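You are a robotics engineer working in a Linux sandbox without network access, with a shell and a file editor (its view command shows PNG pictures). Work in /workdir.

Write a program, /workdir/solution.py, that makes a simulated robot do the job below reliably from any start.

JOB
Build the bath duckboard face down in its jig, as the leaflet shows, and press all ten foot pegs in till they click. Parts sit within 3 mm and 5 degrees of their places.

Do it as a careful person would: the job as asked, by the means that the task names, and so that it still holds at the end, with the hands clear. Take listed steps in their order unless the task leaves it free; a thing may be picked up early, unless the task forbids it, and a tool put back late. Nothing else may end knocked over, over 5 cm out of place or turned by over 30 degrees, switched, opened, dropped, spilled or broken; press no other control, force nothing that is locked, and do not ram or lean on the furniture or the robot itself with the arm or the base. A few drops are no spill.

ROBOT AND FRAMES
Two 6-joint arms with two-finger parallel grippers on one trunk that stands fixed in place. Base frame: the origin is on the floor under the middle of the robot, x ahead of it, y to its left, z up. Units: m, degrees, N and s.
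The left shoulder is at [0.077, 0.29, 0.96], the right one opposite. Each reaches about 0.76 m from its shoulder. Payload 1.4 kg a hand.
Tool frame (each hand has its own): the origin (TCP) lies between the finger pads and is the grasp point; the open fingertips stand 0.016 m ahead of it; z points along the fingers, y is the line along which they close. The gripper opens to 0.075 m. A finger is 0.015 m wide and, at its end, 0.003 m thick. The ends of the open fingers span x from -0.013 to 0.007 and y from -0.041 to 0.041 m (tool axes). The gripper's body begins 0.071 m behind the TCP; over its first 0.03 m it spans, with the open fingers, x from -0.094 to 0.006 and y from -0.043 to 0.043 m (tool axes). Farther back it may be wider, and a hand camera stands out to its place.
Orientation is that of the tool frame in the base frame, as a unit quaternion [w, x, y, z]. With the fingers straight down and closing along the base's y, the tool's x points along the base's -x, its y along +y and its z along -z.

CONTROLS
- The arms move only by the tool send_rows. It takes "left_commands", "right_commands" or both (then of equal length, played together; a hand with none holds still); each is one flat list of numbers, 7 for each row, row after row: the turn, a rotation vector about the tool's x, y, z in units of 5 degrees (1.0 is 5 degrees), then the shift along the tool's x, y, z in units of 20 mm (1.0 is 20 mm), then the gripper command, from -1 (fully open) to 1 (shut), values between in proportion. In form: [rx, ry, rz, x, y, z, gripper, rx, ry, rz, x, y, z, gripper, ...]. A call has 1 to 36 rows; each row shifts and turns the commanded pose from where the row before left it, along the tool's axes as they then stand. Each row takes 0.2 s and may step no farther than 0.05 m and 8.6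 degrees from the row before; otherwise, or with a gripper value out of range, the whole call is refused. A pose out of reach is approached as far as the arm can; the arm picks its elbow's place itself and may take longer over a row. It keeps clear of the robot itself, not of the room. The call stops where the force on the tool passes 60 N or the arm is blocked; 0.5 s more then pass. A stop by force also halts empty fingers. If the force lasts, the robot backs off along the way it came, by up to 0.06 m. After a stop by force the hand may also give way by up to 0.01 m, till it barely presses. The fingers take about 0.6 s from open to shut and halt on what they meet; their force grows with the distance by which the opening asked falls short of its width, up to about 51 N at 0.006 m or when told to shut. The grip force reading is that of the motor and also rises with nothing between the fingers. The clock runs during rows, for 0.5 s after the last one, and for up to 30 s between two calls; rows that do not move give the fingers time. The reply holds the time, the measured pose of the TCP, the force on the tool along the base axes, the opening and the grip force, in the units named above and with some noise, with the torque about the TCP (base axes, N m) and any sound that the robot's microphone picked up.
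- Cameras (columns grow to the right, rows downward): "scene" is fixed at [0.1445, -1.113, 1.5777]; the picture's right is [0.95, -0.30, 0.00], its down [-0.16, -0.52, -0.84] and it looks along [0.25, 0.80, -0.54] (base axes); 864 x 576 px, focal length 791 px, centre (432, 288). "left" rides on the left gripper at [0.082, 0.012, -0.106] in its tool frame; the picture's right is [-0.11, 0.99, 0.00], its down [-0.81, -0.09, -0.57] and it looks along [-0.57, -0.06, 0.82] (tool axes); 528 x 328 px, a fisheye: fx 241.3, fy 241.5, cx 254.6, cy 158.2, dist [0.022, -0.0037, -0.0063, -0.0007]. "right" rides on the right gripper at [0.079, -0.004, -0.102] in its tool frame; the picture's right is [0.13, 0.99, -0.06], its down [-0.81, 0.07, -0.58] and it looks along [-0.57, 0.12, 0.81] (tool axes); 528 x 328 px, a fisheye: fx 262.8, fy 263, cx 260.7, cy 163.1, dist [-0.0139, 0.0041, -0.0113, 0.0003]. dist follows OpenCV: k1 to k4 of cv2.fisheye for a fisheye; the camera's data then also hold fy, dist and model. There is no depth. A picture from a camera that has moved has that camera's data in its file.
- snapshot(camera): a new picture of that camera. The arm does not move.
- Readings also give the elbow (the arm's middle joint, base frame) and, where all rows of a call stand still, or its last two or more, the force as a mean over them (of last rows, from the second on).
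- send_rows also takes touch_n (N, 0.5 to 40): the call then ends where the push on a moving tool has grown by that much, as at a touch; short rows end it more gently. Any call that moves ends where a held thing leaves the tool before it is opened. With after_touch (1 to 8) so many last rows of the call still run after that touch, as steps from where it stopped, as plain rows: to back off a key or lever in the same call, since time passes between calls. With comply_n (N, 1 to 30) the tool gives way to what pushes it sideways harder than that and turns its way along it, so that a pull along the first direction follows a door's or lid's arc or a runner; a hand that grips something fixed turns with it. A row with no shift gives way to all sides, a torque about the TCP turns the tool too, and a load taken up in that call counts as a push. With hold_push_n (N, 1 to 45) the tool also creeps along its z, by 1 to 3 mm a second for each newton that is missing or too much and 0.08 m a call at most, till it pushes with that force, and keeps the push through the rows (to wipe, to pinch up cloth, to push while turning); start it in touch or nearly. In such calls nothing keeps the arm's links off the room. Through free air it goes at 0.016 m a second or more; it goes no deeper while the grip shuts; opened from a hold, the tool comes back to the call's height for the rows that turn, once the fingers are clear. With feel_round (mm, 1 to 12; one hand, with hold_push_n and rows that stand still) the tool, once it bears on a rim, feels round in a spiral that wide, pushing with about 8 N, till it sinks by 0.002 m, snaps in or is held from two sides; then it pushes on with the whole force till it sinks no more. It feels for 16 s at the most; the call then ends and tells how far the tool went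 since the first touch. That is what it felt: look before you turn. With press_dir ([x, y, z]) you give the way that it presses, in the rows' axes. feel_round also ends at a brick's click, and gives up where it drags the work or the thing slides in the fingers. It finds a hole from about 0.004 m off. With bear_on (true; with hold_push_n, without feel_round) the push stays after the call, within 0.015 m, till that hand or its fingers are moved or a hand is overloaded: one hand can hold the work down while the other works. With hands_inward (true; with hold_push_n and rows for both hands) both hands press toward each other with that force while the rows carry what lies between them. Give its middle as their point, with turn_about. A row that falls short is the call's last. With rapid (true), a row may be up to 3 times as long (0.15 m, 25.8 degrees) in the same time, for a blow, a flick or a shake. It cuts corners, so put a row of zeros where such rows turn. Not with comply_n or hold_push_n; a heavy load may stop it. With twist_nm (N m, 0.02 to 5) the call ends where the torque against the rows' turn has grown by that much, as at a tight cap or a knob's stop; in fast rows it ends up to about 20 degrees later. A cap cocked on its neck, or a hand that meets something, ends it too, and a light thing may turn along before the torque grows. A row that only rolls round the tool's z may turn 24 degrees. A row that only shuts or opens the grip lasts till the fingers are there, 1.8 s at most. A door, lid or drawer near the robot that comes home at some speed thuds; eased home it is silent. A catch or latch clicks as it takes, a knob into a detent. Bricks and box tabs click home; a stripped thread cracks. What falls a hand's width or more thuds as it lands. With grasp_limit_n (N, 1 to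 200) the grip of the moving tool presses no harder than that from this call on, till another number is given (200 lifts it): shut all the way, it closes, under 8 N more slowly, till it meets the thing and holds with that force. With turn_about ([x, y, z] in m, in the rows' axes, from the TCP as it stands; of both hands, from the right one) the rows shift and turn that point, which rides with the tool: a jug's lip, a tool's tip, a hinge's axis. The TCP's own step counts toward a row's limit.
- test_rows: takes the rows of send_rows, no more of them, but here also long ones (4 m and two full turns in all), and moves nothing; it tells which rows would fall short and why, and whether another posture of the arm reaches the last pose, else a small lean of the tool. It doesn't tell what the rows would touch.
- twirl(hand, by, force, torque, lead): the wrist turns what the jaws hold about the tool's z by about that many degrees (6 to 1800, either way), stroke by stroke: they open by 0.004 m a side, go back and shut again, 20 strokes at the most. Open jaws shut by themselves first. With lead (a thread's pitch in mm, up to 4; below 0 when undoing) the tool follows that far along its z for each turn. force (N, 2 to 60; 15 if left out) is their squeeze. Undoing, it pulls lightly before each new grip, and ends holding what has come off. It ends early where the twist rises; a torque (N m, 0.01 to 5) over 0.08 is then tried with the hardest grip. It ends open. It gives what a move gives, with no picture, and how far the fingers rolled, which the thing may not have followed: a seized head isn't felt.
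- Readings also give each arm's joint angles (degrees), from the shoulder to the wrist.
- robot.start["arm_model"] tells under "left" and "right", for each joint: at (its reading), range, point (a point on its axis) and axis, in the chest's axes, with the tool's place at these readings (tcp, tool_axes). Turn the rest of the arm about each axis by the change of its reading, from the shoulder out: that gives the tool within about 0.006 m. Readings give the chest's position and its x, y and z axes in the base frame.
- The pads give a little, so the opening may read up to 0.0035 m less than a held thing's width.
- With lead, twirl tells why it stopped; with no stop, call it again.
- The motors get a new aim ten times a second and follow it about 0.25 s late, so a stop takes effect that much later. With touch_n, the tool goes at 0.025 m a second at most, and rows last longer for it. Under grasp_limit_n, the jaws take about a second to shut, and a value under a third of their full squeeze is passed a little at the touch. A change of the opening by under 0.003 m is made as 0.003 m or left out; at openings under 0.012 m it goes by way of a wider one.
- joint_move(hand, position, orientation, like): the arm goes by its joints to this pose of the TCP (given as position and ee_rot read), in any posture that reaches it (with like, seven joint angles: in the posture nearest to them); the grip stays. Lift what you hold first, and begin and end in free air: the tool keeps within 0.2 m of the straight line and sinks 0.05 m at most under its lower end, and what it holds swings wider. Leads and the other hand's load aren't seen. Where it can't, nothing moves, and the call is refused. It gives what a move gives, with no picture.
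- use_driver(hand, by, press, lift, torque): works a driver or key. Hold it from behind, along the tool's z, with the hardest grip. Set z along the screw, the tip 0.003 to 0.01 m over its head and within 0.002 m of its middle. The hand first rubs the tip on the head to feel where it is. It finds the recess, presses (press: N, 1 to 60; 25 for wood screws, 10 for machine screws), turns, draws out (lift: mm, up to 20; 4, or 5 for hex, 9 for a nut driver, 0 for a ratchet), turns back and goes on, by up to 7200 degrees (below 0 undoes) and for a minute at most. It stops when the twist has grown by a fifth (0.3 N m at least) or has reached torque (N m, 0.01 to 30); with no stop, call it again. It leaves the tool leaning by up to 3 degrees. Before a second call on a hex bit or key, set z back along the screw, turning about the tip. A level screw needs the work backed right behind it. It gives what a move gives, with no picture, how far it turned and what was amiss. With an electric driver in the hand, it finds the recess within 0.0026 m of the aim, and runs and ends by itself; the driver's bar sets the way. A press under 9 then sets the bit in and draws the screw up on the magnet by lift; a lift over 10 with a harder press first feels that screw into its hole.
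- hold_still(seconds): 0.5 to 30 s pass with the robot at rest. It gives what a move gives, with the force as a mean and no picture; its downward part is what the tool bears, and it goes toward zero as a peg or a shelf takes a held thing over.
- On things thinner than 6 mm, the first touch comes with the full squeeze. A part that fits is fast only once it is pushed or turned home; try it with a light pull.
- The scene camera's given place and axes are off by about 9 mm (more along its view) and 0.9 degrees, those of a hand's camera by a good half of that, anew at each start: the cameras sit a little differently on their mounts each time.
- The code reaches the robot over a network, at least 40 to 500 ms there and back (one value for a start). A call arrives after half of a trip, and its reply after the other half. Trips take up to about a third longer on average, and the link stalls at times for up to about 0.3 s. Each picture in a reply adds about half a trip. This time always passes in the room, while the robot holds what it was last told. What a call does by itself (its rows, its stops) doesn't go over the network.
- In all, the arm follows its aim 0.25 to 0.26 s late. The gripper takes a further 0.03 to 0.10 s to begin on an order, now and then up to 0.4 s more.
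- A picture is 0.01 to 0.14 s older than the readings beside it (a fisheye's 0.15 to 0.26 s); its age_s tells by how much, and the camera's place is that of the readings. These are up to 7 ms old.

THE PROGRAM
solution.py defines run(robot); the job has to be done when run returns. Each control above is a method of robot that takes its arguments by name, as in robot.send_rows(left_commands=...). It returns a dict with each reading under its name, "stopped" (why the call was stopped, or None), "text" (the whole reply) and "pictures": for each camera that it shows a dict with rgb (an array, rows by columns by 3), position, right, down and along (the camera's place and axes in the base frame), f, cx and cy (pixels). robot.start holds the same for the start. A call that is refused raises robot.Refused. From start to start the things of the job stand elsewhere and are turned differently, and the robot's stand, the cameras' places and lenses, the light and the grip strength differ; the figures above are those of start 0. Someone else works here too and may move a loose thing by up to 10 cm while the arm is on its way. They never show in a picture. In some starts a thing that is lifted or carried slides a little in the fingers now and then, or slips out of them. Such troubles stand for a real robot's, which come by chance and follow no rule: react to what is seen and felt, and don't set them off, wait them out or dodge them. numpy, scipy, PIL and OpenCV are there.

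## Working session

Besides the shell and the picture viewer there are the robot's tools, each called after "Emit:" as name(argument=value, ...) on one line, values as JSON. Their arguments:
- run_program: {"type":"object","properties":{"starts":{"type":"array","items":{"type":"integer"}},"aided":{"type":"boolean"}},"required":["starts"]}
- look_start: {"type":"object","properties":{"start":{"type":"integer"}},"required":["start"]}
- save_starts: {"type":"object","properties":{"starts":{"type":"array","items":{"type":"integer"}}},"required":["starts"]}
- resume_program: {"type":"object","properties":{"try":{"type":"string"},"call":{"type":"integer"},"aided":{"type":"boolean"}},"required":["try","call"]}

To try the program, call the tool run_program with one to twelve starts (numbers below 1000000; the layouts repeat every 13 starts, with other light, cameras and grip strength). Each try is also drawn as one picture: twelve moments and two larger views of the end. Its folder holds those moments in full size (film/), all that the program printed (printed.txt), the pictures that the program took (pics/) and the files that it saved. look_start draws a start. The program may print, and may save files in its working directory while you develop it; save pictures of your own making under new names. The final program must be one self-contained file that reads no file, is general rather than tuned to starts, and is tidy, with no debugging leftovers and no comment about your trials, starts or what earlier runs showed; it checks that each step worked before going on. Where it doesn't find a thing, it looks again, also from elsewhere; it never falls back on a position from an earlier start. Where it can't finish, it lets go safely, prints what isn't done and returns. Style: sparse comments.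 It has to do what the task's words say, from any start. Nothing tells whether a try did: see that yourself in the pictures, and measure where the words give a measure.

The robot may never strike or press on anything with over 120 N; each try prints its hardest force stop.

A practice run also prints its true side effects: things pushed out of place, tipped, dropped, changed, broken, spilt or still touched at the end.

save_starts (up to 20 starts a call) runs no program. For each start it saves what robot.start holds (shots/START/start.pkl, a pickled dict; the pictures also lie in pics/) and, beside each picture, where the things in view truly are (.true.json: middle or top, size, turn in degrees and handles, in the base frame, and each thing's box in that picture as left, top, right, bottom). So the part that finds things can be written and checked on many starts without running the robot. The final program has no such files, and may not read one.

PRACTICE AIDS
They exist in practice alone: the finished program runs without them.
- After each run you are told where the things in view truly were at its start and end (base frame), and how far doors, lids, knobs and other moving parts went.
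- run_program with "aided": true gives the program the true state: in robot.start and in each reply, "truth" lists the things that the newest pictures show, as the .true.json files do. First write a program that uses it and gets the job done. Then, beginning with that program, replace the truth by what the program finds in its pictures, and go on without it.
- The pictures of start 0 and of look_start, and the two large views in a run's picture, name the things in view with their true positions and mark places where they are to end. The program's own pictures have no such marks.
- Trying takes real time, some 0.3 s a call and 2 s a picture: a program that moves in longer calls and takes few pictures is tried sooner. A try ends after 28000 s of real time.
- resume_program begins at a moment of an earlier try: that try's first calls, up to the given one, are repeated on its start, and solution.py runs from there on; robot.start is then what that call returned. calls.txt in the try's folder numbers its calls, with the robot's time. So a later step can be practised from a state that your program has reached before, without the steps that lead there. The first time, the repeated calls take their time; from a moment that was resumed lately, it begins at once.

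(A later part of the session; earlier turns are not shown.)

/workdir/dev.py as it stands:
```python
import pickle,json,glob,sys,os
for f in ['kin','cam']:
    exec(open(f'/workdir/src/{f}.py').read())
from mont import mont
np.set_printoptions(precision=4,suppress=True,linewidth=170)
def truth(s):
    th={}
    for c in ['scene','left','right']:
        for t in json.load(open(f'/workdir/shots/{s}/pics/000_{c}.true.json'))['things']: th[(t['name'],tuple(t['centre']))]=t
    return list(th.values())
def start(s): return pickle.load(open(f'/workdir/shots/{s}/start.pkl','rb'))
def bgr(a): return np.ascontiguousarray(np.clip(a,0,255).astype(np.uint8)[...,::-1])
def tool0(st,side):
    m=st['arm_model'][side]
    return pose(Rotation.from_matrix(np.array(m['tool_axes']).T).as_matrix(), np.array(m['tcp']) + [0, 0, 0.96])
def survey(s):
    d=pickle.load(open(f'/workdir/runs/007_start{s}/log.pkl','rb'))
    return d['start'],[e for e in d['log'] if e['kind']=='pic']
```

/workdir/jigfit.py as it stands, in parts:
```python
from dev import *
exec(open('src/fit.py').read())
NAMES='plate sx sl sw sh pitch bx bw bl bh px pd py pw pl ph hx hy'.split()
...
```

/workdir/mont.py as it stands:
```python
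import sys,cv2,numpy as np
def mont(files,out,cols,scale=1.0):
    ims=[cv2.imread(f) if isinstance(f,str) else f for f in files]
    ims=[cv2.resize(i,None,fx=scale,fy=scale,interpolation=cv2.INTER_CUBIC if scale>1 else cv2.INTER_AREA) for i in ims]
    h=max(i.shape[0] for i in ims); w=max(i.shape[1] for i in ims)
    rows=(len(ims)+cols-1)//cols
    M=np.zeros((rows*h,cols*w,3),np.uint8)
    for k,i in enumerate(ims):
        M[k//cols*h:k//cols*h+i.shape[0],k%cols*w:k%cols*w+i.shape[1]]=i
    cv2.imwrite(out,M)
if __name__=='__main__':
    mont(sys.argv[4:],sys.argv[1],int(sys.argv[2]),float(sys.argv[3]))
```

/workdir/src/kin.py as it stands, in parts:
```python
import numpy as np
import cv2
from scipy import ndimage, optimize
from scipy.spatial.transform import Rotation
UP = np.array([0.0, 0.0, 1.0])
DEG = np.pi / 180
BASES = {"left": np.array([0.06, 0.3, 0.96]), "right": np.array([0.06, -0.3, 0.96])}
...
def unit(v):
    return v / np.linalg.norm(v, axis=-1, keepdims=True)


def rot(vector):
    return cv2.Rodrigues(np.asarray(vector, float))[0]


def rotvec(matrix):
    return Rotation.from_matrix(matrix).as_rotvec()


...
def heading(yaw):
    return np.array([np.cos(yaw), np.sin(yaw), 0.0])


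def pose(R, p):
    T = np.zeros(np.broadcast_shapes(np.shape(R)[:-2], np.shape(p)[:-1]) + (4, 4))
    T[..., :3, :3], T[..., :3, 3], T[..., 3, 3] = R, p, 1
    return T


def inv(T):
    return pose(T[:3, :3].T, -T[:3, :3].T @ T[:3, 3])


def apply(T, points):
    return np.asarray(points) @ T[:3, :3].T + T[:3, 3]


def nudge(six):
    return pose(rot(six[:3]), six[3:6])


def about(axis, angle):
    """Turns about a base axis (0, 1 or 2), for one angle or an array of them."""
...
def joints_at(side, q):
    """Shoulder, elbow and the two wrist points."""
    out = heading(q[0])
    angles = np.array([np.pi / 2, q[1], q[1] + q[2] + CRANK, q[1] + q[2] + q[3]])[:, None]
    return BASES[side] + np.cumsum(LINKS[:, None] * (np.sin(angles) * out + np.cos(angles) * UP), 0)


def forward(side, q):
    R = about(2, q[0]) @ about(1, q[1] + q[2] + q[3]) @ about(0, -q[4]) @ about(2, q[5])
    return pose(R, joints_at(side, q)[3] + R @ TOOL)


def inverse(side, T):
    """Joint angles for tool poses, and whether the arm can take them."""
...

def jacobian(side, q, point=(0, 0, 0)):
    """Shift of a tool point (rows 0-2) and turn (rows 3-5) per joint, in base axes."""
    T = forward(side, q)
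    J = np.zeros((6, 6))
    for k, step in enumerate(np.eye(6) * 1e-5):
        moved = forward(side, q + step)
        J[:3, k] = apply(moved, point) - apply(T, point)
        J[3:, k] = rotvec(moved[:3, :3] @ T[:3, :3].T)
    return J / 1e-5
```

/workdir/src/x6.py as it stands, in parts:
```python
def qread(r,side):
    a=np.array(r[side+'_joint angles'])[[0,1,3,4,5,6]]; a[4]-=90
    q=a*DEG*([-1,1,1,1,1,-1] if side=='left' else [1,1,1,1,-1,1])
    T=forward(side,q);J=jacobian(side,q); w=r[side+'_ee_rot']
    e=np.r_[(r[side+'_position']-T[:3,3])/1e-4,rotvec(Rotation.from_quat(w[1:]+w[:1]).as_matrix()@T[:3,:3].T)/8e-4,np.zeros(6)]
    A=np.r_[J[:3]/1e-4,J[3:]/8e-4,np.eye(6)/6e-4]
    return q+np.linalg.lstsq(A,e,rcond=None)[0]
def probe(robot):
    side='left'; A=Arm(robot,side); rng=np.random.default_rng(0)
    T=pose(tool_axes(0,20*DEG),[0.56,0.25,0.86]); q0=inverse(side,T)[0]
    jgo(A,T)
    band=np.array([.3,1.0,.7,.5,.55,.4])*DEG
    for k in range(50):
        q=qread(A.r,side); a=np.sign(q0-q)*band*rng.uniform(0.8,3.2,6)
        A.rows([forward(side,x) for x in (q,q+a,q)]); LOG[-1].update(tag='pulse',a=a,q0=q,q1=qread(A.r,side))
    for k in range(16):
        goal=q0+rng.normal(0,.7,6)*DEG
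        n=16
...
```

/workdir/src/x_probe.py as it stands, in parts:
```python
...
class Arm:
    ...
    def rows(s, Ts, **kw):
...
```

View /workdir/v/a.png

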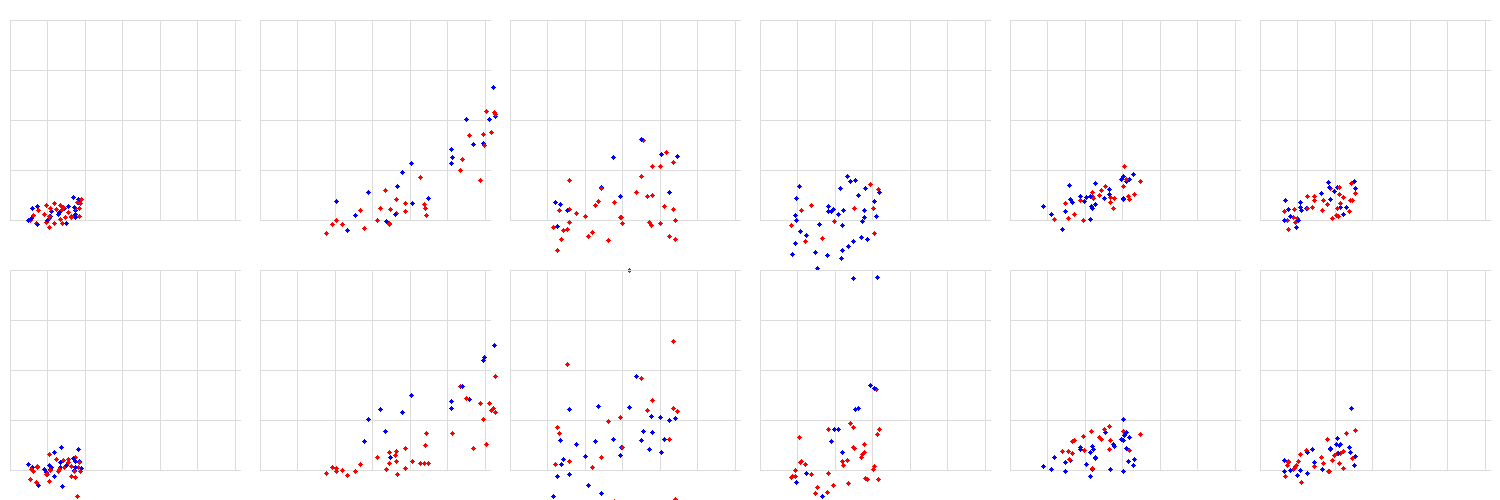

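```bash
cd /workdir
cp src/fit.py src/old_fit.py; sed -i "s#src/fit.py#src/old_fit.py#" jigfit.py
cat > src/cam.py <<'E'


class View:
    """A picture with its lens; T is the camera's pose in the room."""

    def __init__(self, picture):
        self.rgb = cv2.GaussianBlur(np.asarray(picture["rgb"], np.float32), (0, 0), 0.6)
        axes = np.array([picture[k] for k in ("right", "down", "along")], float).T
        self.T = pose(Rotation.from_matrix(axes).as_matrix(), picture["position"])
        self.focal = np.array([picture["f"], picture.get("fy", picture["f"])], float)
        self.centre = np.array([picture["cx"], picture["cy"]], float) - 0.5
        self.dist = np.asarray(picture["dist"], float) if picture.get("model") == "fisheye" else None
        self.usable = np.zeros(self.rgb.shape[:2], np.float32)
        self.usable[3:-3, 3:-3] = 1
        if self.dist is not None:
            v, u = np.indices(self.usable.shape)
            self.usable[np.hypot(u - self.centre[0], v - self.centre[1]) > 0.97 * self.focal[0]] = 0

    def bend(self, angle):
        a2, k = angle * angle, self.dist
        return angle * (1 + a2 * (k[0] + a2 * (k[1] + a2 * (k[2] + a2 * k[3]))))

    def project(self, points):
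        local = apply(inv(self.T), points)
        if self.dist is None:
            return local[..., :2] / np.maximum(local[..., 2:], 0.02) * self.focal + self.centre
        radius = np.maximum(np.hypot(local[..., 0], local[..., 1]), 1e-9)
        angle = np.arctan2(radius, local[..., 2])
        bent = self.bend(np.minimum(angle, 1.25)) + np.maximum(angle - 1.25, 0)
        return local[..., :2] * (bent / radius)[..., None] * self.focal + self.centre

    def on_level(self, points, z):
        """Where the sight lines through points meet a level."""
        rays = points - self.T[:3, 3]
        return self.T[:3, 3] + rays * (z - self.T[2, 3]) / rays[..., 2:]

    def without(self, lumps, grow=3):
        """The same view with the outlines of some convex point sets ruled out."""
        other = copy.copy(self)
        other.usable = self.usable.copy()
        for lump in lumps:
            lump = lump[apply(inv(self.T), lump)[:, 2] > 0.005]
            if len(lump) > 2:
                hull = cv2.convexHull(np.int32(np.round(self.project(lump))))
                cv2.fillConvexPoly(other.usable, hull, 0)
                cv2.polylines(other.usable, [hull], True, 0, 2 * grow)
        return other


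def sample(image, uv):
    uv = np.asarray(uv, np.float32)
    if uv.ndim == 2:
        return sample(image, uv[None])[0] if len(uv) else np.zeros((0,) + image.shape[2:])
    return cv2.remap(image, uv, None, cv2.INTER_LINEAR)
E
cat > src/shapes.py <<'E'


DARK, BRIGHT, ANY = 1, -1, 0
CORNERS = np.mgrid[-1:2:2, -1:2:2, -1:2:2].reshape(3, -1).T
PLATE, MAT = 0.010, 0.008
PITCH, SPAN = 0.042, 0.065
SLAT, BATTEN, BLOCK = (0.24, 0.032, 0.014), (0.224, 0.024, 0.018), (0.175, 0.125, 0.022)
NOTCH, BORE = 0.004, 0.004
HEAD_R, HEAD_H, SHANK_R, PEG_L = 0.0085, 0.010, 0.0035, 0.032
SLAT_HOLES = np.array([[-SPAN, 0, 0], [SPAN, 0, 0]])
BATTEN_HOLES = np.array([[k * PITCH, 0, 0] for k in range(-2, 3)])
BLOCK_HOLES = np.array([[(k // 3 - 1.5) * 0.047, (1 - k % 3) * 0.047, 0] for k in range(10)])


class Shape:
    """Edge samples of a rigid thing, and the boxes it is made of. Its origin is the middle of its top."""

    def __init__(self, scale=1.0):
        self.scale, self.rows, self.boxes = scale, [], []

    def edge(self, a, b, faces, outward, kind, gap):
        length = np.linalg.norm(b - a)
        count = max(1, int(length / gap))
        margin = min(0.0025, 0.4 * length) / length
        for t in (np.linspace(margin, 1 - margin, count) if count > 1 else [0.5]):
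            self.rows.append(np.concatenate([a + t * (b - a), (b - a) / length, *faces, outward, [kind]]))

    def box(self, centre, size, kind, gap, top_only=False):
        centre, half, axes = np.asarray(centre, float), np.asarray(size) / 2, np.eye(3)
        self.boxes.append(np.r_[centre, half])
        for k, i, j in ((0, 1, 2), (1, 0, 2), (2, 0, 1)):
            for a, b in itertools.product((-axes[i], axes[i]), (-axes[j], axes[j])):
                middle, along = centre + half * (a + b), half[k] * axes[k]
                if not top_only:
                    self.edge(middle - along, middle + along, (a, b), a + b, kind, gap)
                elif b[2] > 0:
                    self.edge(middle - along, middle + along, (UP, -UP), a, kind, gap)

    def holes(self, centres, count):
        for centre, angle in itertools.product(centres, np.arange(count) * 2 * np.pi / count):
            out = heading(angle)
            self.rows.append(np.concatenate([centre + BORE * out, heading(angle + np.pi / 2), UP, -UP, out, [DARK]]))

    def done(self):
        self.rows, self.boxes = np.array(self.rows), np.reshape(self.boxes, (-1, 6)) * self.scale
        self.rows[:, :3] *= self.scale
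        return self

    def outline(self, eye):
        """Points, tangents, outward directions and kinds of the edges that an eye sees."""
        point, tangent, a, b, outward, kind = np.split(self.rows, [3, 6, 9, 12, 15], axis=1)
        sight = eye - point
        keep = (sight * a).sum(1) * (sight * b).sum(1) < 0
        keep[keep] = ~self.hides(eye, point[keep], -1e-4)
        return point[keep], tangent[keep], outward[keep], kind[keep, 0]

    def hides(self, eye, points, grow):
        rays = points - eye
        rays = np.where(np.abs(rays) < 1e-9, 1e-9, rays)[:, None]
        middle, half = (self.boxes[:, :3] - eye) / rays, (self.boxes[:, 3:] + grow) / np.abs(rays)
        enter, leave = (middle - half).max(2), (middle + half).min(2)
        return ((enter < leave) & (enter > 0) & (enter < 1)).any(1)

    def distance(self, points):
        beyond = np.abs(points[..., None, :] - self.boxes[:, :3]) - self.boxes[:, 3:]
        return (np.linalg.norm(np.maximum(beyond, 0), axis=-1) + np.minimum(beyond.max(-1), 0)).min(-1)


def jig_shape(scale):
    shape = Shape(scale)
    shape.box([0, 0, -PLATE / 2], [0.2682, 0.2382, PLATE], BRIGHT, 0.014, top_only=True)
    for end in (-1, 1):
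        shape.box([end * 0.125, 0, 0.00265], [0.0079, 0.1992, 0.0053], DARK, 0.012)
        for k in range(6):
            shape.box([end * 0.105, (k - 2.5) * PITCH, 0.00265], [0.0193, 0.0083, 0.0053], DARK, 0.0056)
        for side, pair in itertools.product((-1, 1), (-1, 1)):
            shape.box([end * SPAN + pair * 0.0165, side * 0.108, 0.0103], [0.0075, 0.009, 0.0206], DARK, 0.0044)
    return shape.done()


def drilled_shape(scale, size, holes):
    shape = Shape(scale)
    shape.box([0, 0, -size[2] / 2], size, ANY, 0.01, top_only=True)
    shape.holes(holes, 16 if len(holes) < 3 else 10)
    return shape.done()


def finger_shape(width):
    shape = Shape()
    front = np.array([[7, -0.3, 16], [7, 2.8, 16], [7, 7.6, -10.9], [7, 19.0, -38.2]]) / 1000
    back = np.array([[-4.2, -0.4, 16], [-63.9, 2.95, -50]]) / 1000
    for mirror in np.array([[1, 1, 1], [1, -1, 1]]):
        for (a, b), outward, gap in ((front[:2], UP, 0.003), (front[1:3], [0, 1, 0], 0.0025),
                                     (front[2:], [0, 1, 0], 0.0028), (back, [0, -1, 0], 0.007)):
            a, b = ([a, b] + np.array([0, width / 2, 0])) * mirror
            shape.edge(a, b, (UP, -UP), outward * mirror, DARK, gap)
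    return shape.done()


def hand_lumps(width):
    """The fingers and the gripper's body as convex point sets in the tool frame."""
    levels = [(0.016, -0.005, 0.003), (-0.011, -0.030, 0.0078), (-0.052, -0.068, 0.025), (-0.066, -0.085, 0.025)]
    rings = [np.array([[x, width / 2 + y, z] for x in np.linspace(0.007, back, 4) for y in (0, thick)])
             for z, back, thick in levels]
    lumps = [np.r_[a, b] * [1, side, 1] for a, b in zip(rings, rings[1:]) for side in (-1, 1)]
    return lumps + [np.mgrid[-0.094:0.007:4j, -0.055:0.055:5j, -0.11:-0.062:2j].reshape(3, -1).T]
E
cat > src/fit.py <<'E'


Fit = collections.namedtuple("Fit", "T step information support count")


def trace(view, shape, T, others=()):
    """The edge samples that a view should show: points, pixels, outward normals and kinds."""
    eye = view.T[:3, 3]
    point, tangent, outward, kind = shape.outline(apply(inv(T), eye))
    uv, ahead, beside = view.project(apply(T, np.stack([point, point + 1e-4 * tangent, point + 1e-4 * outward])))
    normal = unit(ahead - uv + 1e-12)[:, ::-1] * [1, -1]
    normal *= np.sign((normal * (beside - uv)).sum(1))[:, None]
    keep = sample(view.usable, uv) > 0.99
    for other in others:
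        if keep.any():
            back = inv(other.T)
            keep[keep] = ~other.shape.hides(apply(back, eye), apply(back @ T, point[keep]), 0.0005)
    return point[keep], uv[keep], normal[keep], kind[keep]


def edge_offsets(view, uv, normal, kind, reach):
    """How far along each normal the picture has an edge of that kind, and whether it has one."""
    steps = np.arange(-reach - 1, reach + 1.01, 0.5)
    line = uv[:, None] + normal[:, None] * steps[:, None]
    profile = sample(view.rgb, line)
    slope, steps = profile[:, 2:] - profile[:, :-2], steps[2:-2]
    slope = np.where(kind[:, None] == ANY, np.sqrt((slope ** 2).mean(2)), kind[:, None] * slope.mean(2))
    before, here, after = slope[:, :-2], slope[:, 1:-1], slope[:, 2:]
    peak = (here >= after) & (here > before) & (here > 3.5) & (sample(view.usable, line[:, 2:-2]) > 0.5)
    best = np.arange(len(uv)), (peak * here * np.exp(-(steps / reach) ** 2)).argmax(1)
    curve = np.minimum(before[best] - 2 * here[best] + after[best], -1e-6)
    return (steps[best[1]] + 0.25 * (before[best] - after[best]) / curve) * peak[best], peak[best]


def covariance(spread):
    spread = np.asarray(spread, float)
    return spread if spread.ndim == 2 else np.diag((spread * ([DEG] * 3 + [0.001] * 3)) ** 2)


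def fit(view, shape, T, spread, others=(), reaches=(5, 4, 3, 2, 2), step=np.zeros(6)):
    """Moves a shape onto its edges in a view; spread is the doubt about T (degrees and mm, own axes)."""
    prior = np.linalg.inv(covariance(spread))
    for reach in reaches:
        point, uv, normal, kind = trace(view, shape, T @ nudge(step), others)
        if len(point) < 8:
            return Fit(T, np.zeros(6), np.zeros((6, 6)), 0.0, 0)
        offset, found = edge_offsets(view, uv, normal, kind, reach)
        turned = point @ rot(step[:3]).T
        moved = view.project(apply(T, turned + step[3:] + 1e-5 * np.eye(3)[:, None]))
        slope = ((moved - uv) * normal).sum(2).T / 1e-5
        J, change = np.c_[np.cross(turned, slope), slope], np.zeros(6)
        for width in (0.6, 0.4, 0.25, 0.25):
            weight = found / (1 + ((offset - J @ change) / (width * reach)) ** 2) ** 2 / 0.7 ** 2
            information = (J.T * weight) @ J
            change = np.linalg.solve(information + prior, (J.T * weight) @ offset - prior @ step)
        step = step + change
    agree = found & (np.abs(offset - J @ change) < 0.9)
    return Fit(T @ nudge(step), step, information, agree.mean(), int(agree.sum()))


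def search(view, shape, T, spread, others=(), count=1500):
    """Like fit, for a pose that may be many pixels off."""
    soft = cv2.GaussianBlur(np.log(view.rgb.mean(2) + 10), (0, 0), 1.8)
    slope = np.dstack([cv2.Sobel(soft, cv2.CV_32F, 1, 0), cv2.Sobel(soft, cv2.CV_32F, 0, 1)])
    slope *= (view.usable / (np.linalg.norm(slope, axis=2) + 0.4))[..., None]
    point, _, normal, kind = trace(view, shape, T, others)
    if len(point) < 8:
        return fit(view, shape, T, spread, others)
    rng = np.random.default_rng(0)
    some = rng.permutation(len(point))[:120]
    root = np.linalg.cholesky(covariance(spread))

    def scores(steps):
        moved = point[some] @ Rotation.from_rotvec(-steps[:, :3]).as_matrix() + steps[:, None, 3:]
        match = (sample(slope, view.project(apply(T, moved))) * normal[some]).sum(2)
        return np.where(kind[some] == ANY, np.abs(match), kind[some] * match).mean(1)

    steps = 1.2 * rng.normal(size=(count, 6)) @ root.T
    fits = [fit(view, shape, T, spread, others)]
    for step in steps[np.argsort(-scores(steps))[:4]]:
        for shrink in (0.3, 0.15):
            near = step + shrink * np.r_[np.zeros((1, 6)), rng.normal(size=(150, 6))] @ root.T
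            step = near[scores(near).argmax()]
        fits.append(fit(view, shape, T, spread, others, step=step))
    return max(fits, key=lambda found: found.count * found.support)
E
cat > src/belief.py <<'E'


class Belief:
    """Kalman estimate of the parts' scale, the fixtures' places and the errors of the arms and cameras."""

    def __init__(self, scene_pose):
        mm = 0.001
        spreads = {"scale": [0.04], "level": [0.015], "jig": [0.1] * 3, "block": [0.1] * 3,
                   "scene": [0.7 * DEG] * 3 + [6 * mm, 6 * mm, 12 * mm]}
        for side in BASES:
            spreads.update({(side, "base"): [0.3 * DEG] * 3 + [4 * mm] * 3,
                            (side, "joints"): np.array([1, 1, 1, 3, 2.5, 3]) * DEG,
                            (side, "sag"): np.array([0.01, 2, 3, 4, 4, 0.01]) * DEG,
                            (side, "play"): np.full(6, 0.1 * DEG),
                            (side, "tool"): [0.6 * DEG] * 3 + [1.5 * mm] * 3,
                            (side, "drift"): np.array([0.12, 0.08, 0.1, 0.2, 0.2, 0.2]) * DEG})
        ends = np.cumsum([len(s) for s in spreads.values()])
        self.index = {key: np.arange(end - len(s), end) for (key, s), end in zip(spreads.items(), ends)}
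        self.spread = np.concatenate(list(spreads.values()))
        self.x, self.P = np.zeros(ends[-1]), np.diag(self.spread ** 2)
        self.x[:2] = 0.97, 0.745
        self.scene_pose, self.mounts = scene_pose, {}

    @property
    def scale(self):
        return self.x[0]

    @property
    def level(self):
        """Height of the mat's top."""
        return self.x[1]

    def hand(self, side, q, way=0.0, x=None):
        """True tool pose at motor angles q, when the joints last moved the given way."""
        x = self.x if x is None else x
        base, joints, sag, play, tool, drift = (x[self.index[side, key]] for key in
                                                ("base", "joints", "sag", "play", "tool", "drift"))
        T = forward(side, q + joints + sag * levers(side, q) - play * way + drift)
        T[:3, 3] -= BASES[side]
        return pose(rot(base[:3]), base[3:] + BASES[side]) @ T @ nudge(tool)

    def camera(self, name, state, x=None):
        x = self.x if x is None else x
        if name == "scene":
            return self.scene_pose @ nudge(x[self.index["scene"]])
        return self.hand(name, *state, x) @ self.mounts[name]

    def fixture(self, name, x=None):
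        x = self.x if x is None else x
        px, py, yaw = x[self.index[name]]
        return pose(about(2, yaw), [px, py, x[1] + x[0] * (PLATE if name == "jig" else BLOCK[2])])

    def reset(self, name, T):
        k = self.index[name]
        self.x[k] = T[0, 3], T[1, 3], yaw_of(T)
        self.P[k], self.P[:, k] = 0, 0
        self.P[k, k] = np.array([0.02, 0.02, 5 * DEG]) ** 2

    def loosen(self, name, shift):
        k = self.index[name]
        self.P[k, k] += np.array([shift, shift, shift / 0.15]) ** 2

    def moved(self, side, travel):
        k, keep = self.index[side, "drift"], np.exp(-0.1 - travel / (25 * DEG))
        self.x[k] *= keep
        self.P[k] *= keep
        self.P[:, k] *= keep
        self.P[k, k] += (1 - keep ** 2) * self.spread[k] ** 2

    def expect(self, camera, state, name):
        """How each unknown shifts the fixture as that camera sees it, and the doubt that follows."""
        frame = inv(self.fixture(name)) @ self.camera(camera, state)
        H = np.zeros((6, len(self.x)))
        for key, index in self.index.items():
            if key in ("scale", "level", name, camera) or key[0] == camera:
                for k in index:
                    x = self.x.copy()
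                    x[k] += 1e-5
                    seen = inv(self.camera(camera, state, x)) @ self.fixture(name, x)
                    seen[:3, 3] *= self.x[0] / x[0]
                    H[:, k] = six(frame @ seen) / 1e-5
        return H, H @ self.P @ H.T + covariance([0.12, 0.12, 0.05, 0.2, 0.2, 0.4])

    def update(self, H, doubt, found):
        gain = self.P @ H.T
        self.x = self.x + gain @ np.linalg.solve(doubt, found.step)
        self.P = self.P - gain @ np.linalg.solve(found.information @ doubt + np.eye(6), found.information) @ gain.T
        self.P = (self.P + self.P.T) / 2
E
python - <<'E'
s=open('/workdir/src/kin.py').read()
s=s.replace("import numpy as np\nimport cv2\n","import collections\nimport copy\nimport itertools\n\nimport cv2\nimport numpy as np\n")
s=s.replace('''def nudge(six):
    return pose(rot(six[:3]), six[3:6])
''','''def nudge(step):
    return pose(rot(step[:3]), step[3:6])


def six(T):
    return np.r_[rotvec(T[:3, :3]), T[:3, 3]]


def shift(vector):
    return pose(np.eye(3), vector)


def yaw_of(T):
    return np.arctan2(T[1, 0], T[0, 0])
''')
s=s[:s.index('def jacobian')]+'''def jacobian(side, q, point=(0, 0, 0)):
    """Shift of a tool point (rows 0-2) and turn (rows 3-5) per joint, in base axes."""
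    T, (shoulder, elbow, wrist, flange) = forward(side, q), joints_at(side, q)
    across = heading(q[0] + np.pi / 2)
    axes = np.array([UP, across, across, across, np.cross(unit(flange - wrist), across), T[:3, 2]])
    pivots = np.array([BASES[side], shoulder, elbow, wrist, flange, flange])
    return np.r_[np.cross(axes, apply(T, point) - pivots).T, axes.T]


def levers(side, q):
    """Lever of the hand's weight about each joint."""
    return -jacobian(side, q, (-0.04, 0, -0.1))[2]
'''
open('/workdir/src/kin.py','w').write(s)
s=open('/workdir/dev.py').read()
s=s.replace("['kin','cam']","[f for f in 'kin cam shapes fit find belief arm plan world job'.split() if os.path.exists(f'/workdir/src/{f}.py')]")
s+='''
def qread(r,side):
    a=np.array(r[side+'_joint angles'])[[0,1,3,4,5,6]]; a[4]-=90
    q=a*DEG*([-1,1,1,1,1,-1] if side=='left' else [1,1,1,1,-1,1])
    T=forward(side,q);J=jacobian(side,q); w=r[side+'_ee_rot']
    e=np.r_[(r[side+'_position']-T[:3,3])/1e-4,rotvec(Rotation.from_quat(w[1:]+w[:1]).as_matrix()@T[:3,:3].T)/8e-4,np.zeros(6)]
    return q+np.linalg.lstsq(np.r_[J[:3]/1e-4,J[3:]/8e-4,np.eye(6)/6e-4],e,rcond=None)[0]
def draw(v,items,k=2,mask=False):
    im=cv2.resize(bgr(v.rgb*(0.6+0.4*v.usable[...,None]) if mask else v.rgb),None,fx=k,fy=k,interpolation=cv2.INTER_CUBIC)
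    for S,T in items:
        for u in (trace(v,S,T)[1]+0.5)*k-0.5: cv2.circle(im,tuple(int(round(x*8)) for x in u),8,(0,0,255),-1,cv2.LINE_AA,3)
    return im
def jig_truth(th):
    j=[t for t in th if 'jig' in t['name']][0]; s=(j['size'][0]+j['size'][1])/0.51
    return pose(rot([0,0,j['yaw']*DEG]),j['centre'][:2]+[j['foot_top_z'][0]+0.010*s]),s
U6=np.array([1/DEG]*3+[1e3]*3)
'''
open('/workdir/dev.py','w').write(s)
E
cat > t10.py <<'E'
from dev import *
import time
HE=pickle.load(open('handeye.pkl','rb'))
q=np.array([.3,.5,1.2,.9,.3,.4]);J=jacobian('left',q,(.01,.02,.03));T=forward('left',q)
print(abs(np.array([(apply(forward('left',q+e*1e-6),(.01,.02,.03))-apply(T,(.01,.02,.03)))/1e-6 for e in np.eye(6)]).T-J[:3]).max())
out={}
for s in [0,1,2,3,4,6,7,8,9,11,12]:
    st,P=survey(s); Tj,sc=jig_truth(truth(s))
    B=Belief(View(st['pictures']['scene']).T); B.reset('jig',Tj); B.P[2:5,2:5]=np.diag([.004,.004,.02])**2
    for side in BASES: B.mounts[side]=HE[s,side][1]
    line=[];ims=[];t0=time.time();views=[]
    for k,e in enumerate(P):
        cam=e['cam']; v=View(e['pic']); state=None
        if cam!='scene':
            q=qread(e['r'],cam); way=np.tanh((inverse(cam,e['cmd'])[0]-q)/(.3*DEG)); state=(q,way); B.moved(cam,1)
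        v.T=B.camera(cam,state)
        if cam!='scene': v=v.without([apply(B.hand(cam,*state),l) for l in hand_lumps(e['r'][cam+'_grip_width'])])
        H,C=B.expect(cam,state,'jig'); S=jig_shape(B.scale)
        f=search(v,S,B.fixture('jig'),C,count=6000 if k in(1,6) else 1000)
        if f.support>.55 and f.count>50: B.update(H,C,f)
        line.append(f'{f.support:.2f}/{f.count}/{np.linalg.norm(f.step[3:])*1e3:.0f}')
        v.T=B.camera(cam,state); ims.append(draw(v,[(jig_shape(B.scale),B.fixture('jig'))],1,True)); views.append((v,cam,state))
    print(s,f'{sc:.3f} {B.scale:.3f}+-{B.P[0,0]**.5:.3f}',(six(inv(Tj)@B.fixture('jig'))*U6)[2:].round(1),' '.join(line[:11]),round(time.time()-t0))
    out[s]=(B,views)
    if s==9: mont(ims[1:10],'v/a.png',3,1)
pickle.dump(out,open('cal.pkl','wb'))
E
python t10.py
```

```text
2.2454582796968547e-07
0 0.971 0.978+-0.004 [ 0.4 -1.3 -2.5 -2.7] 0.88/306/22 0.90/307/14 0.91/225/2 0.96/241/3 0.91/212/1 1.00/89/7 0.92/280/12 0.97/255/2 0.95/189/3 0.88/212/2 0.88/100/4 2
1 0.941 0.945+-0.004 [ 0.1 -0.3  0.1  1.5] 1.00/376/27 0.87/303/9 0.91/278/2 0.90/243/1 0.83/220/1 0.94/90/4 0.93/297/8 0.91/240/1 0.89/228/4 0.88/199/1 1.00/130/3 2
2 0.959 0.972+-0.004 [-0.5  0.6 -3.5 -1.5] 0.94/349/16 0.90/288/15 0.92/209/1 0.90/224/3 0.90/224/2 0.00/0/0 0.92/298/16 0.95/248/8 0.92/190/4 0.89/203/3 0.96/166/9 2
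3 0.996 0.997+-0.005 [ 0.3 -0.8  3.6 -2.4] 0.94/350/42 0.78/218/10 0.79/142/4 0.84/193/1 0.74/161/3 0.54/49/7 0.93/244/9 0.97/235/2 0.89/165/3 0.88/189/1 0.95/89/4 2
4 0.937 0.939+-0.004 [ 0.8 -2.5 -1.2 -0.8] 0.79/282/57 0.91/261/11 0.95/191/3 0.96/238/1 0.88/198/2 0.98/88/7 0.93/308/11 0.92/244/2 0.93/203/5 0.86/200/2 0.98/154/6 2
6 0.933 0.939+-0.005 [ 0.5 -0.2 -2.3 -1.3] 1.00/376/63 0.93/294/11 0.97/230/2 0.97/238/2 0.93/212/1 0.99/78/7 0.92/265/18 0.98/240/3 0.92/177/5 0.82/177/2 0.98/48/5 2
7 0.992 1.004+-0.004 [-0.1  0.4 -3.9 -4.1] 1.00/373/35 0.95/310/22 0.96/196/8 0.97/220/10 0.91/235/10 0.89/68/6 0.90/271/16 0.96/255/4 0.89/183/2 0.87/203/1 0.96/189/6 2
8 0.955 0.964+-0.004 [-0.4  0.8 -3.5 -6.5] 0.62/218/34 0.97/272/7 0.98/169/1 0.98/229/1 0.91/196/2 0.90/64/6 0.91/285/38 0.93/235/13 0.93/203/5 0.92/169/3 0.99/206/9 2
9 0.986 0.991+-0.005 [-0.2  1.   1.2 -1.9] 1.00/376/35 0.88/278/13 0.96/246/2 0.90/196/2 0.94/208/1 0.93/38/5 0.89/297/18 0.93/229/1 0.87/233/3 0.80/193/2 1.00/50/1 1
11 0.929 0.938+-0.005 [ 0.8  0.2 -2.  -2. ] 0.19/68/49 0.92/279/27 0.92/178/3 0.94/208/4 0.87/217/2 0.97/75/8 0.91/279/7 0.96/253/1 0.93/212/3 0.79/189/2 0.98/228/5 2
12 0.955 0.960+-0.004 [ 0.1  2.2 -3.2  1.1] 0.37/129/45 0.94/334/15 0.95/204/3 0.97/214/2 0.90/219/1 0.99/92/8 0.92/337/13 0.99/286/1 0.96/260/2 0.91/217/1 0.96/202/4 2
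```

View /workdir/v/a.png

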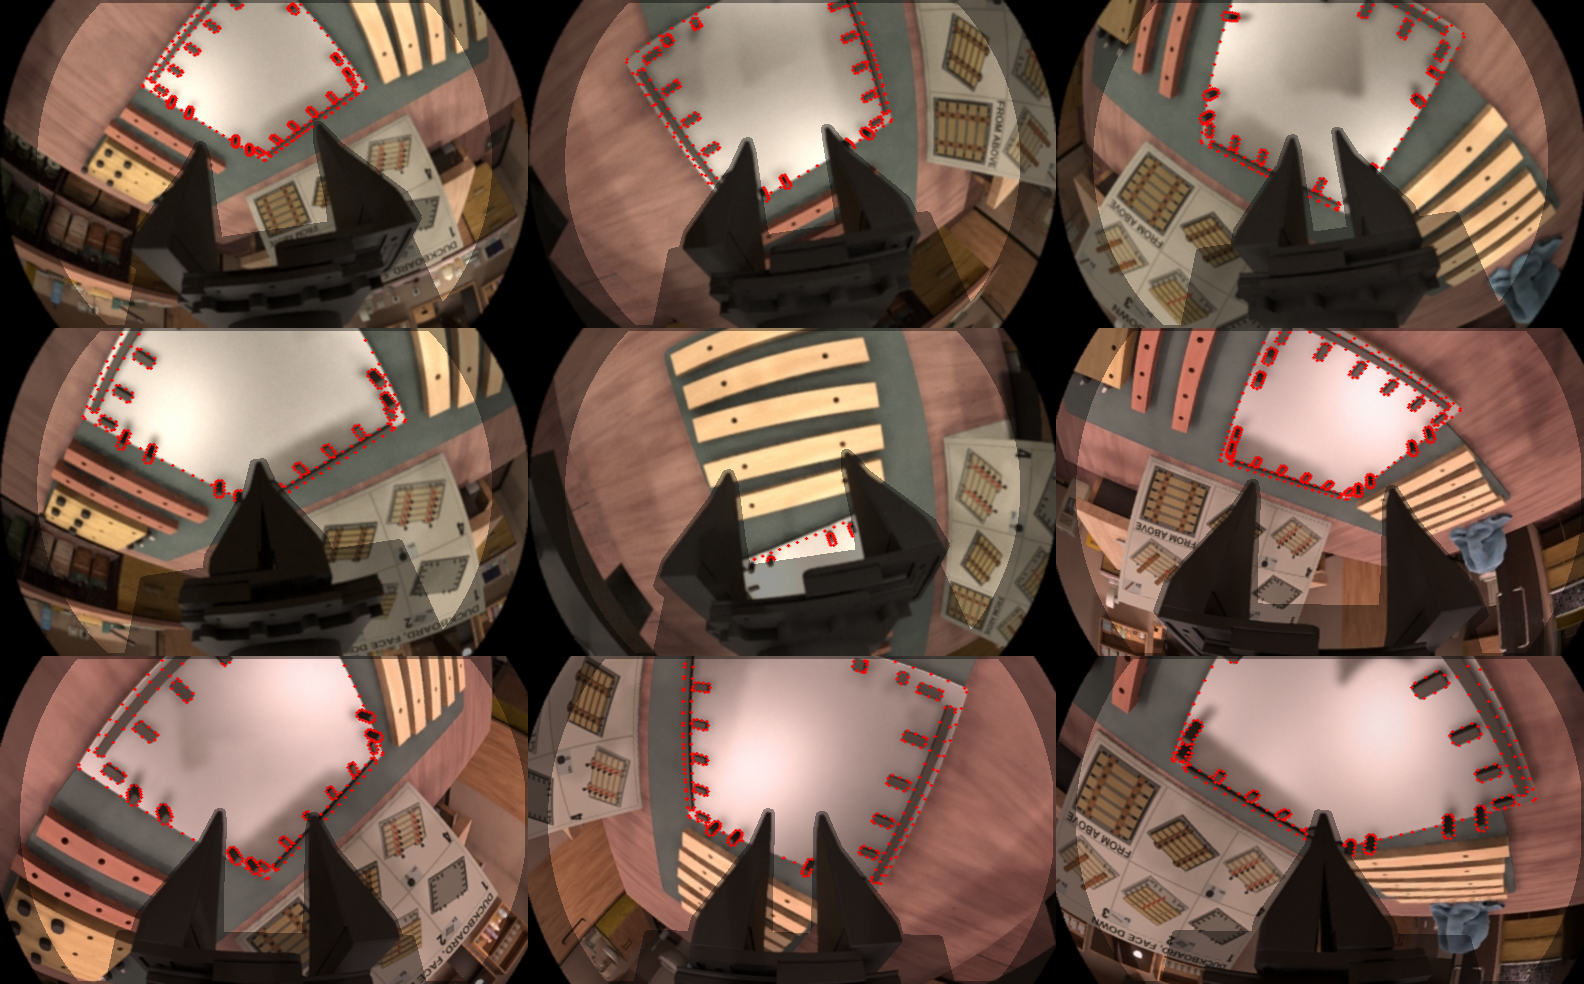

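```bash
cd /workdir && python - <<'E'
s=open('/workdir/src/cam.py').read()
s=s.replace("self.usable[np.hypot(u - self.centre[0], v - self.centre[1]) > 0.97 * self.focal[0]] = 0","self.usable[np.hypot(u - u.mean(), v - v.mean()) > 0.95 * u.mean()] = 0")
open('/workdir/src/cam.py','w').write(s)
E
cat > src/find.py <<'E'


def from_above(view, z, cell):
    """The work area redrawn from above: its points, colours and where the view shows it."""
    points = np.stack(np.meshgrid(np.arange(0.15, 0.85, cell), np.arange(-0.65, 0.8, cell), [z], indexing="ij"), -1)[:, :, 0]
    uv = view.project(points)
    return points, sample(view.rgb, uv), sample(view.usable, uv) > 0.99


def peaks(score, size, floor):
    cells = np.argwhere((score == ndimage.maximum_filter(score, size)) & (score > floor))
    return tuple(cells[np.argsort(-score[tuple(cells.T)])].T)


def darkness(rgb, shown, size):
    """By what share each cell is darker than what lies round it."""
    grey = rgb[..., :2].mean(2) + 10
    ground = cv2.morphologyEx(grey, cv2.MORPH_CLOSE, cv2.getStructuringElement(cv2.MORPH_ELLIPSE, (size, size)))
    return (1 - grey / ground) * shown


def match_marks(view, z, dark, clear, period, keep=4):
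    """Poses at which the dark points fall on dark marks and the clear points do not."""
    cell = 0.003
    points, rgb, shown = from_above(view, z, cell)
    marks = cv2.GaussianBlur(np.minimum(darkness(rgb, shown, 9), 0.4), (0, 0), 0.8)
    found = []
    for yaw in np.arange(0, period, 2.5 * DEG):
        kernel = np.zeros((121, 121), np.float32)
        for spots, weight in ((dark, 1), (clear, -1)):
            np.add.at(kernel, tuple(np.int32(np.round(spots @ about(2, yaw).T / cell + 60)).T[:2]), weight / len(spots))
        score = cv2.filter2D(marks, -1, kernel, borderType=cv2.BORDER_CONSTANT)
        best = np.unravel_index(score.argmax(), score.shape)
        found.append((score[best], pose(about(2, yaw), points[best])))
    return [T for _, T in sorted(found, key=lambda entry: -entry[0])[:keep]]


def find_jig(view, level, scale):
    fits = []
    for size in (scale - 0.02, scale + 0.02):
        shape = jig_shape(size)
        grid = np.mgrid[-0.128:0.129:0.004, -0.112:0.113:0.004, 0.003:0.004].reshape(3, -1).T * size
        gap = (np.abs(grid[:, None] - shape.boxes[1:, :3]) - shape.boxes[1:, 3:]).max(2).min(1)
        for T in match_marks(view, level + PLATE * size, grid[gap < 0], grid[(gap > 0.005) & (gap < 0.03)], np.pi, 2):
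            fits.append(search(view, shape, T, [1.5, 1.5, 2, 6, 6, 6], count=500))
    return max(fits, key=lambda found: found.count * found.support)


def find_block(view, level, scale):
    shape, holes = drilled_shape(scale, BLOCK, BLOCK_HOLES), BLOCK_HOLES * scale
    between = (holes[:, None] + 0.018 * np.array([heading(k * np.pi / 4) for k in range(8)])).reshape(-1, 3)
    fits = [search(view, shape, T, [0.7, 0.7, 3, 5, 5, 2], count=300)
            for T in match_marks(view, level + BLOCK[2] * scale, holes, between, 2 * np.pi, 12)]
    return max(fits, key=lambda found: found.count * found.support)


def dark_spots(view, z):
    """Where a view has small round marks that may be holes."""
    points, rgb, shown = from_above(view, z, 0.0015)
    grey = cv2.GaussianBlur(rgb[..., 0], (0, 0), 1.0) + 10
    ring = cv2.circle(np.zeros((13, 13), np.uint8), (6, 6), 5, 1)
    score = (1 - grey / cv2.erode(grey, ring)) * cv2.erode(np.uint8(shown), ring)
    return points[peaks(score, 7, 0.15)][:80]


def find_bars(view, shape, span, z):
    """Poses of all slats or battens in a view, from pairs of holes that lie span apart."""
    fits = []
    spots = dark_spots(view, z)
    for a, b in itertools.combinations(spots, 2):
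        if abs(np.linalg.norm(b - a) / span - 1) < 0.07:
            T = pose(about(2, np.arctan2(*(b - a)[1::-1])), (a + b) / 2)
            found = fit(view, shape, T, [3, 1.5, 1.5, 4, 4, 5], reaches=(3, 2, 2))
            if found.support > 0.6 and found.count > 0.4 * len(shape.rows):
                fits.append(found)
    kept = []
    for found in sorted(fits, key=lambda found: -found.count):
        axis = apply(found.T, np.linspace(-0.1, 0.1, 21)[:, None] * [1, 0, 0])
        if all(shape.distance(apply(inv(other.T), axis) * [1, 1, 0]).min() > 0.004 for other in kept):
            kept.append(found)
    return kept
E
cat > t11.py <<'E'
from dev import *
import time
for s in list(range(13)):
    if s==5: continue
    st,P=survey(s); Tj,sc=jig_truth(truth(s)); t0=time.time()
    v=View(P[0]['pic']); f=find_jig(v,0.745,0.97); b=find_block(v,0.745,sc)
    sl=find_bars(v,drilled_shape(sc,SLAT,SLAT_HOLES),2*SPAN*sc,0.757);ba=find_bars(v,drilled_shape(sc,BATTEN,BATTEN_HOLES),4*PITCH*sc,0.76)
    print(s,f'{f.support:.2f}/{f.count}',(six(inv(Tj)@f.T)*U6)[2:].round(),f'block {b.support:.2f}/{b.count}',b.T[:2,3].round(2),round(yaw_of(b.T)/DEG),[round(x.support,2).item() for x in sl],[round(x.support,2).item() for x in ba],round(time.time()-t0,1))
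cal=pickle.load(open('cal.pkl','rb'));ims=[]
for s,(B,views) in cal.items():
    sc=B.scale; S=[drilled_shape(sc,SLAT,SLAT_HOLES),drilled_shape(sc,BATTEN,BATTEN_HOLES),drilled_shape(sc,BLOCK,BLOCK_HOLES)]
    sl=find_bars(views[5][0],S[0],2*SPAN*sc,B.level+.012); ba=find_bars(views[10][0],S[1],4*PITCH*sc,B.level+.015); b=find_block(views[11][0],B.level,sc)
    print(s,f'block {b.support:.2f}/{b.count}',b.T[:2,3].round(2),round(yaw_of(b.T)/DEG),[round(x.support,2).item() for x in sl],[round(x.support,2).item() for x in ba])
    if s in(2,6): ims+=[draw(views[5][0],[(S[0],x.T) for x in sl])[:450,220:850],draw(views[10][0],[(S[1],x.T) for x in ba])[:450,220:850],draw(views[11][0],[(S[2],b.T)])[:450,220:850]]
mont(ims,'v/a.png',3,1)
E
python t11.py
```

```text
0 0.88/306 [-179.  -38.    6.   -7.] block 0.69/109 [ 0.54 -0.26] 3 [0.97, 0.97, 0.95, 0.95, 0.9, 0.88, 0.66, 0.62, 0.6] [0.95, 0.94, 0.71] 2.7
1 1.00/376 [0. 2. 9. 3.] block 0.54/86 [ 0.52 -0.32] -3 [1.0, 1.0, 0.99, 0.99, 0.97] [0.99, 0.98] 2.6
2 0.95/353 [179.  12.  -9. -21.] block 0.84/133 [ 0.39 -0.42] -15 [1.0, 1.0, 1.0, 1.0, 1.0, 0.92, 0.88, 0.69, 0.67, 0.62, 0.6] [1.0, 1.0] 2.7
3 0.94/350 [-180.   -9.  -22.    6.] block 0.82/130 [ 0.44 -0.28] -4 [1.0, 1.0, 0.99, 0.99, 0.97, 0.85, 0.85, 0.73] [1.0, 1.0, 0.6] 2.8
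4 0.80/284 [-179.   20.    8.  -12.] block 0.56/88 [ 0.47 -0.18] -172 [1.0, 1.0, 0.92, 0.72, 0.67] [] 2.5
6 1.00/375 [-179.   -0.   24.  -22.] block 0.65/103 [ 0.52 -0.2 ] 2 [1.0, 1.0, 1.0, 1.0, 1.0, 0.65] [1.0, 1.0, 0.63] 2.7
7 1.00/373 [179.   1.  -1.   7.] block 0.49/78 [ 0.51 -0.22] 2 [1.0, 1.0, 1.0, 1.0, 0.99, 0.71, 0.62] [1.0, 0.93] 2.6
8 0.62/218 [-180.   -0.   12.   -0.] block 0.41/65 [0.46 0.46] -169 [1.0, 1.0, 1.0, 1.0, 0.95, 0.66, 0.64, 0.63, 0.6] [] 2.6
9 1.00/376 [-179.    8.   22.   52.] block 0.51/81 [ 0.61 -0.26] 10 [1.0, 1.0, 1.0, 1.0, 1.0] [1.0, 1.0] 2.5
10 0.97/359 [180.  15. -23.   7.] block 0.60/95 [ 0.5  -0.09] 8 [1.0, 1.0, 1.0, 1.0, 0.97, 0.65, 0.65] [1.0, 0.72, 0.65] 2.6
11 0.14/51 [  89.  352. -224.    0.] block 0.25/40 [0.53 0.52] 96 [1.0, 0.7, 0.65] [0.61, 0.6] 2.5
12 0.18/68 [-97. -17. -29.   5.] block 0.47/75 [ 0.77 -0.06] -177 [0.72, 0.67, 0.64, 0.64] [0.62] 2.4
0 block 0.44/64 [ 0.53 -0.29] 2 [1.0, 0.93, 0.98] [0.99, 0.88]
1 block 0.42/59 [ 0.52 -0.33] -2 [0.97, 0.95, 0.96, 0.96, 0.9] [1.0, 0.87]
2 block 0.43/68 [ 0.41 -0.42] -14 [0.98, 1.0, 0.98, 0.94] [0.85]
3 block 0.38/57 [ 0.47 -0.28] -4 [] [0.94, 0.89]
4 block 0.49/77 [ 0.51 -0.15] 9 [0.91, 0.85] [0.99, 0.93]
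6 block 0.42/66 [ 0.49 -0.21] 3 [1.0, 1.0, 0.98] [0.98, 0.91]
7 block 0.46/66 [ 0.48 -0.2 ] 92 [0.99, 1.0, 1.0] []
8 block 0.43/64 [ 0.48 -0.15] 9 [1.0, 1.0] [0.91]
9 block 0.46/71 [ 0.59 -0.24] 9 [0.93, 0.92, 0.91] [0.97, 0.9]
11 block 0.46/71 [ 0.5  -0.22] 3 [0.84, 0.84, 0.79] []
12 block 0.42/66 [ 0.41 -0.29] -14 [1.0, 1.0, 1.0, 0.64] [0.99, 0.97]
```

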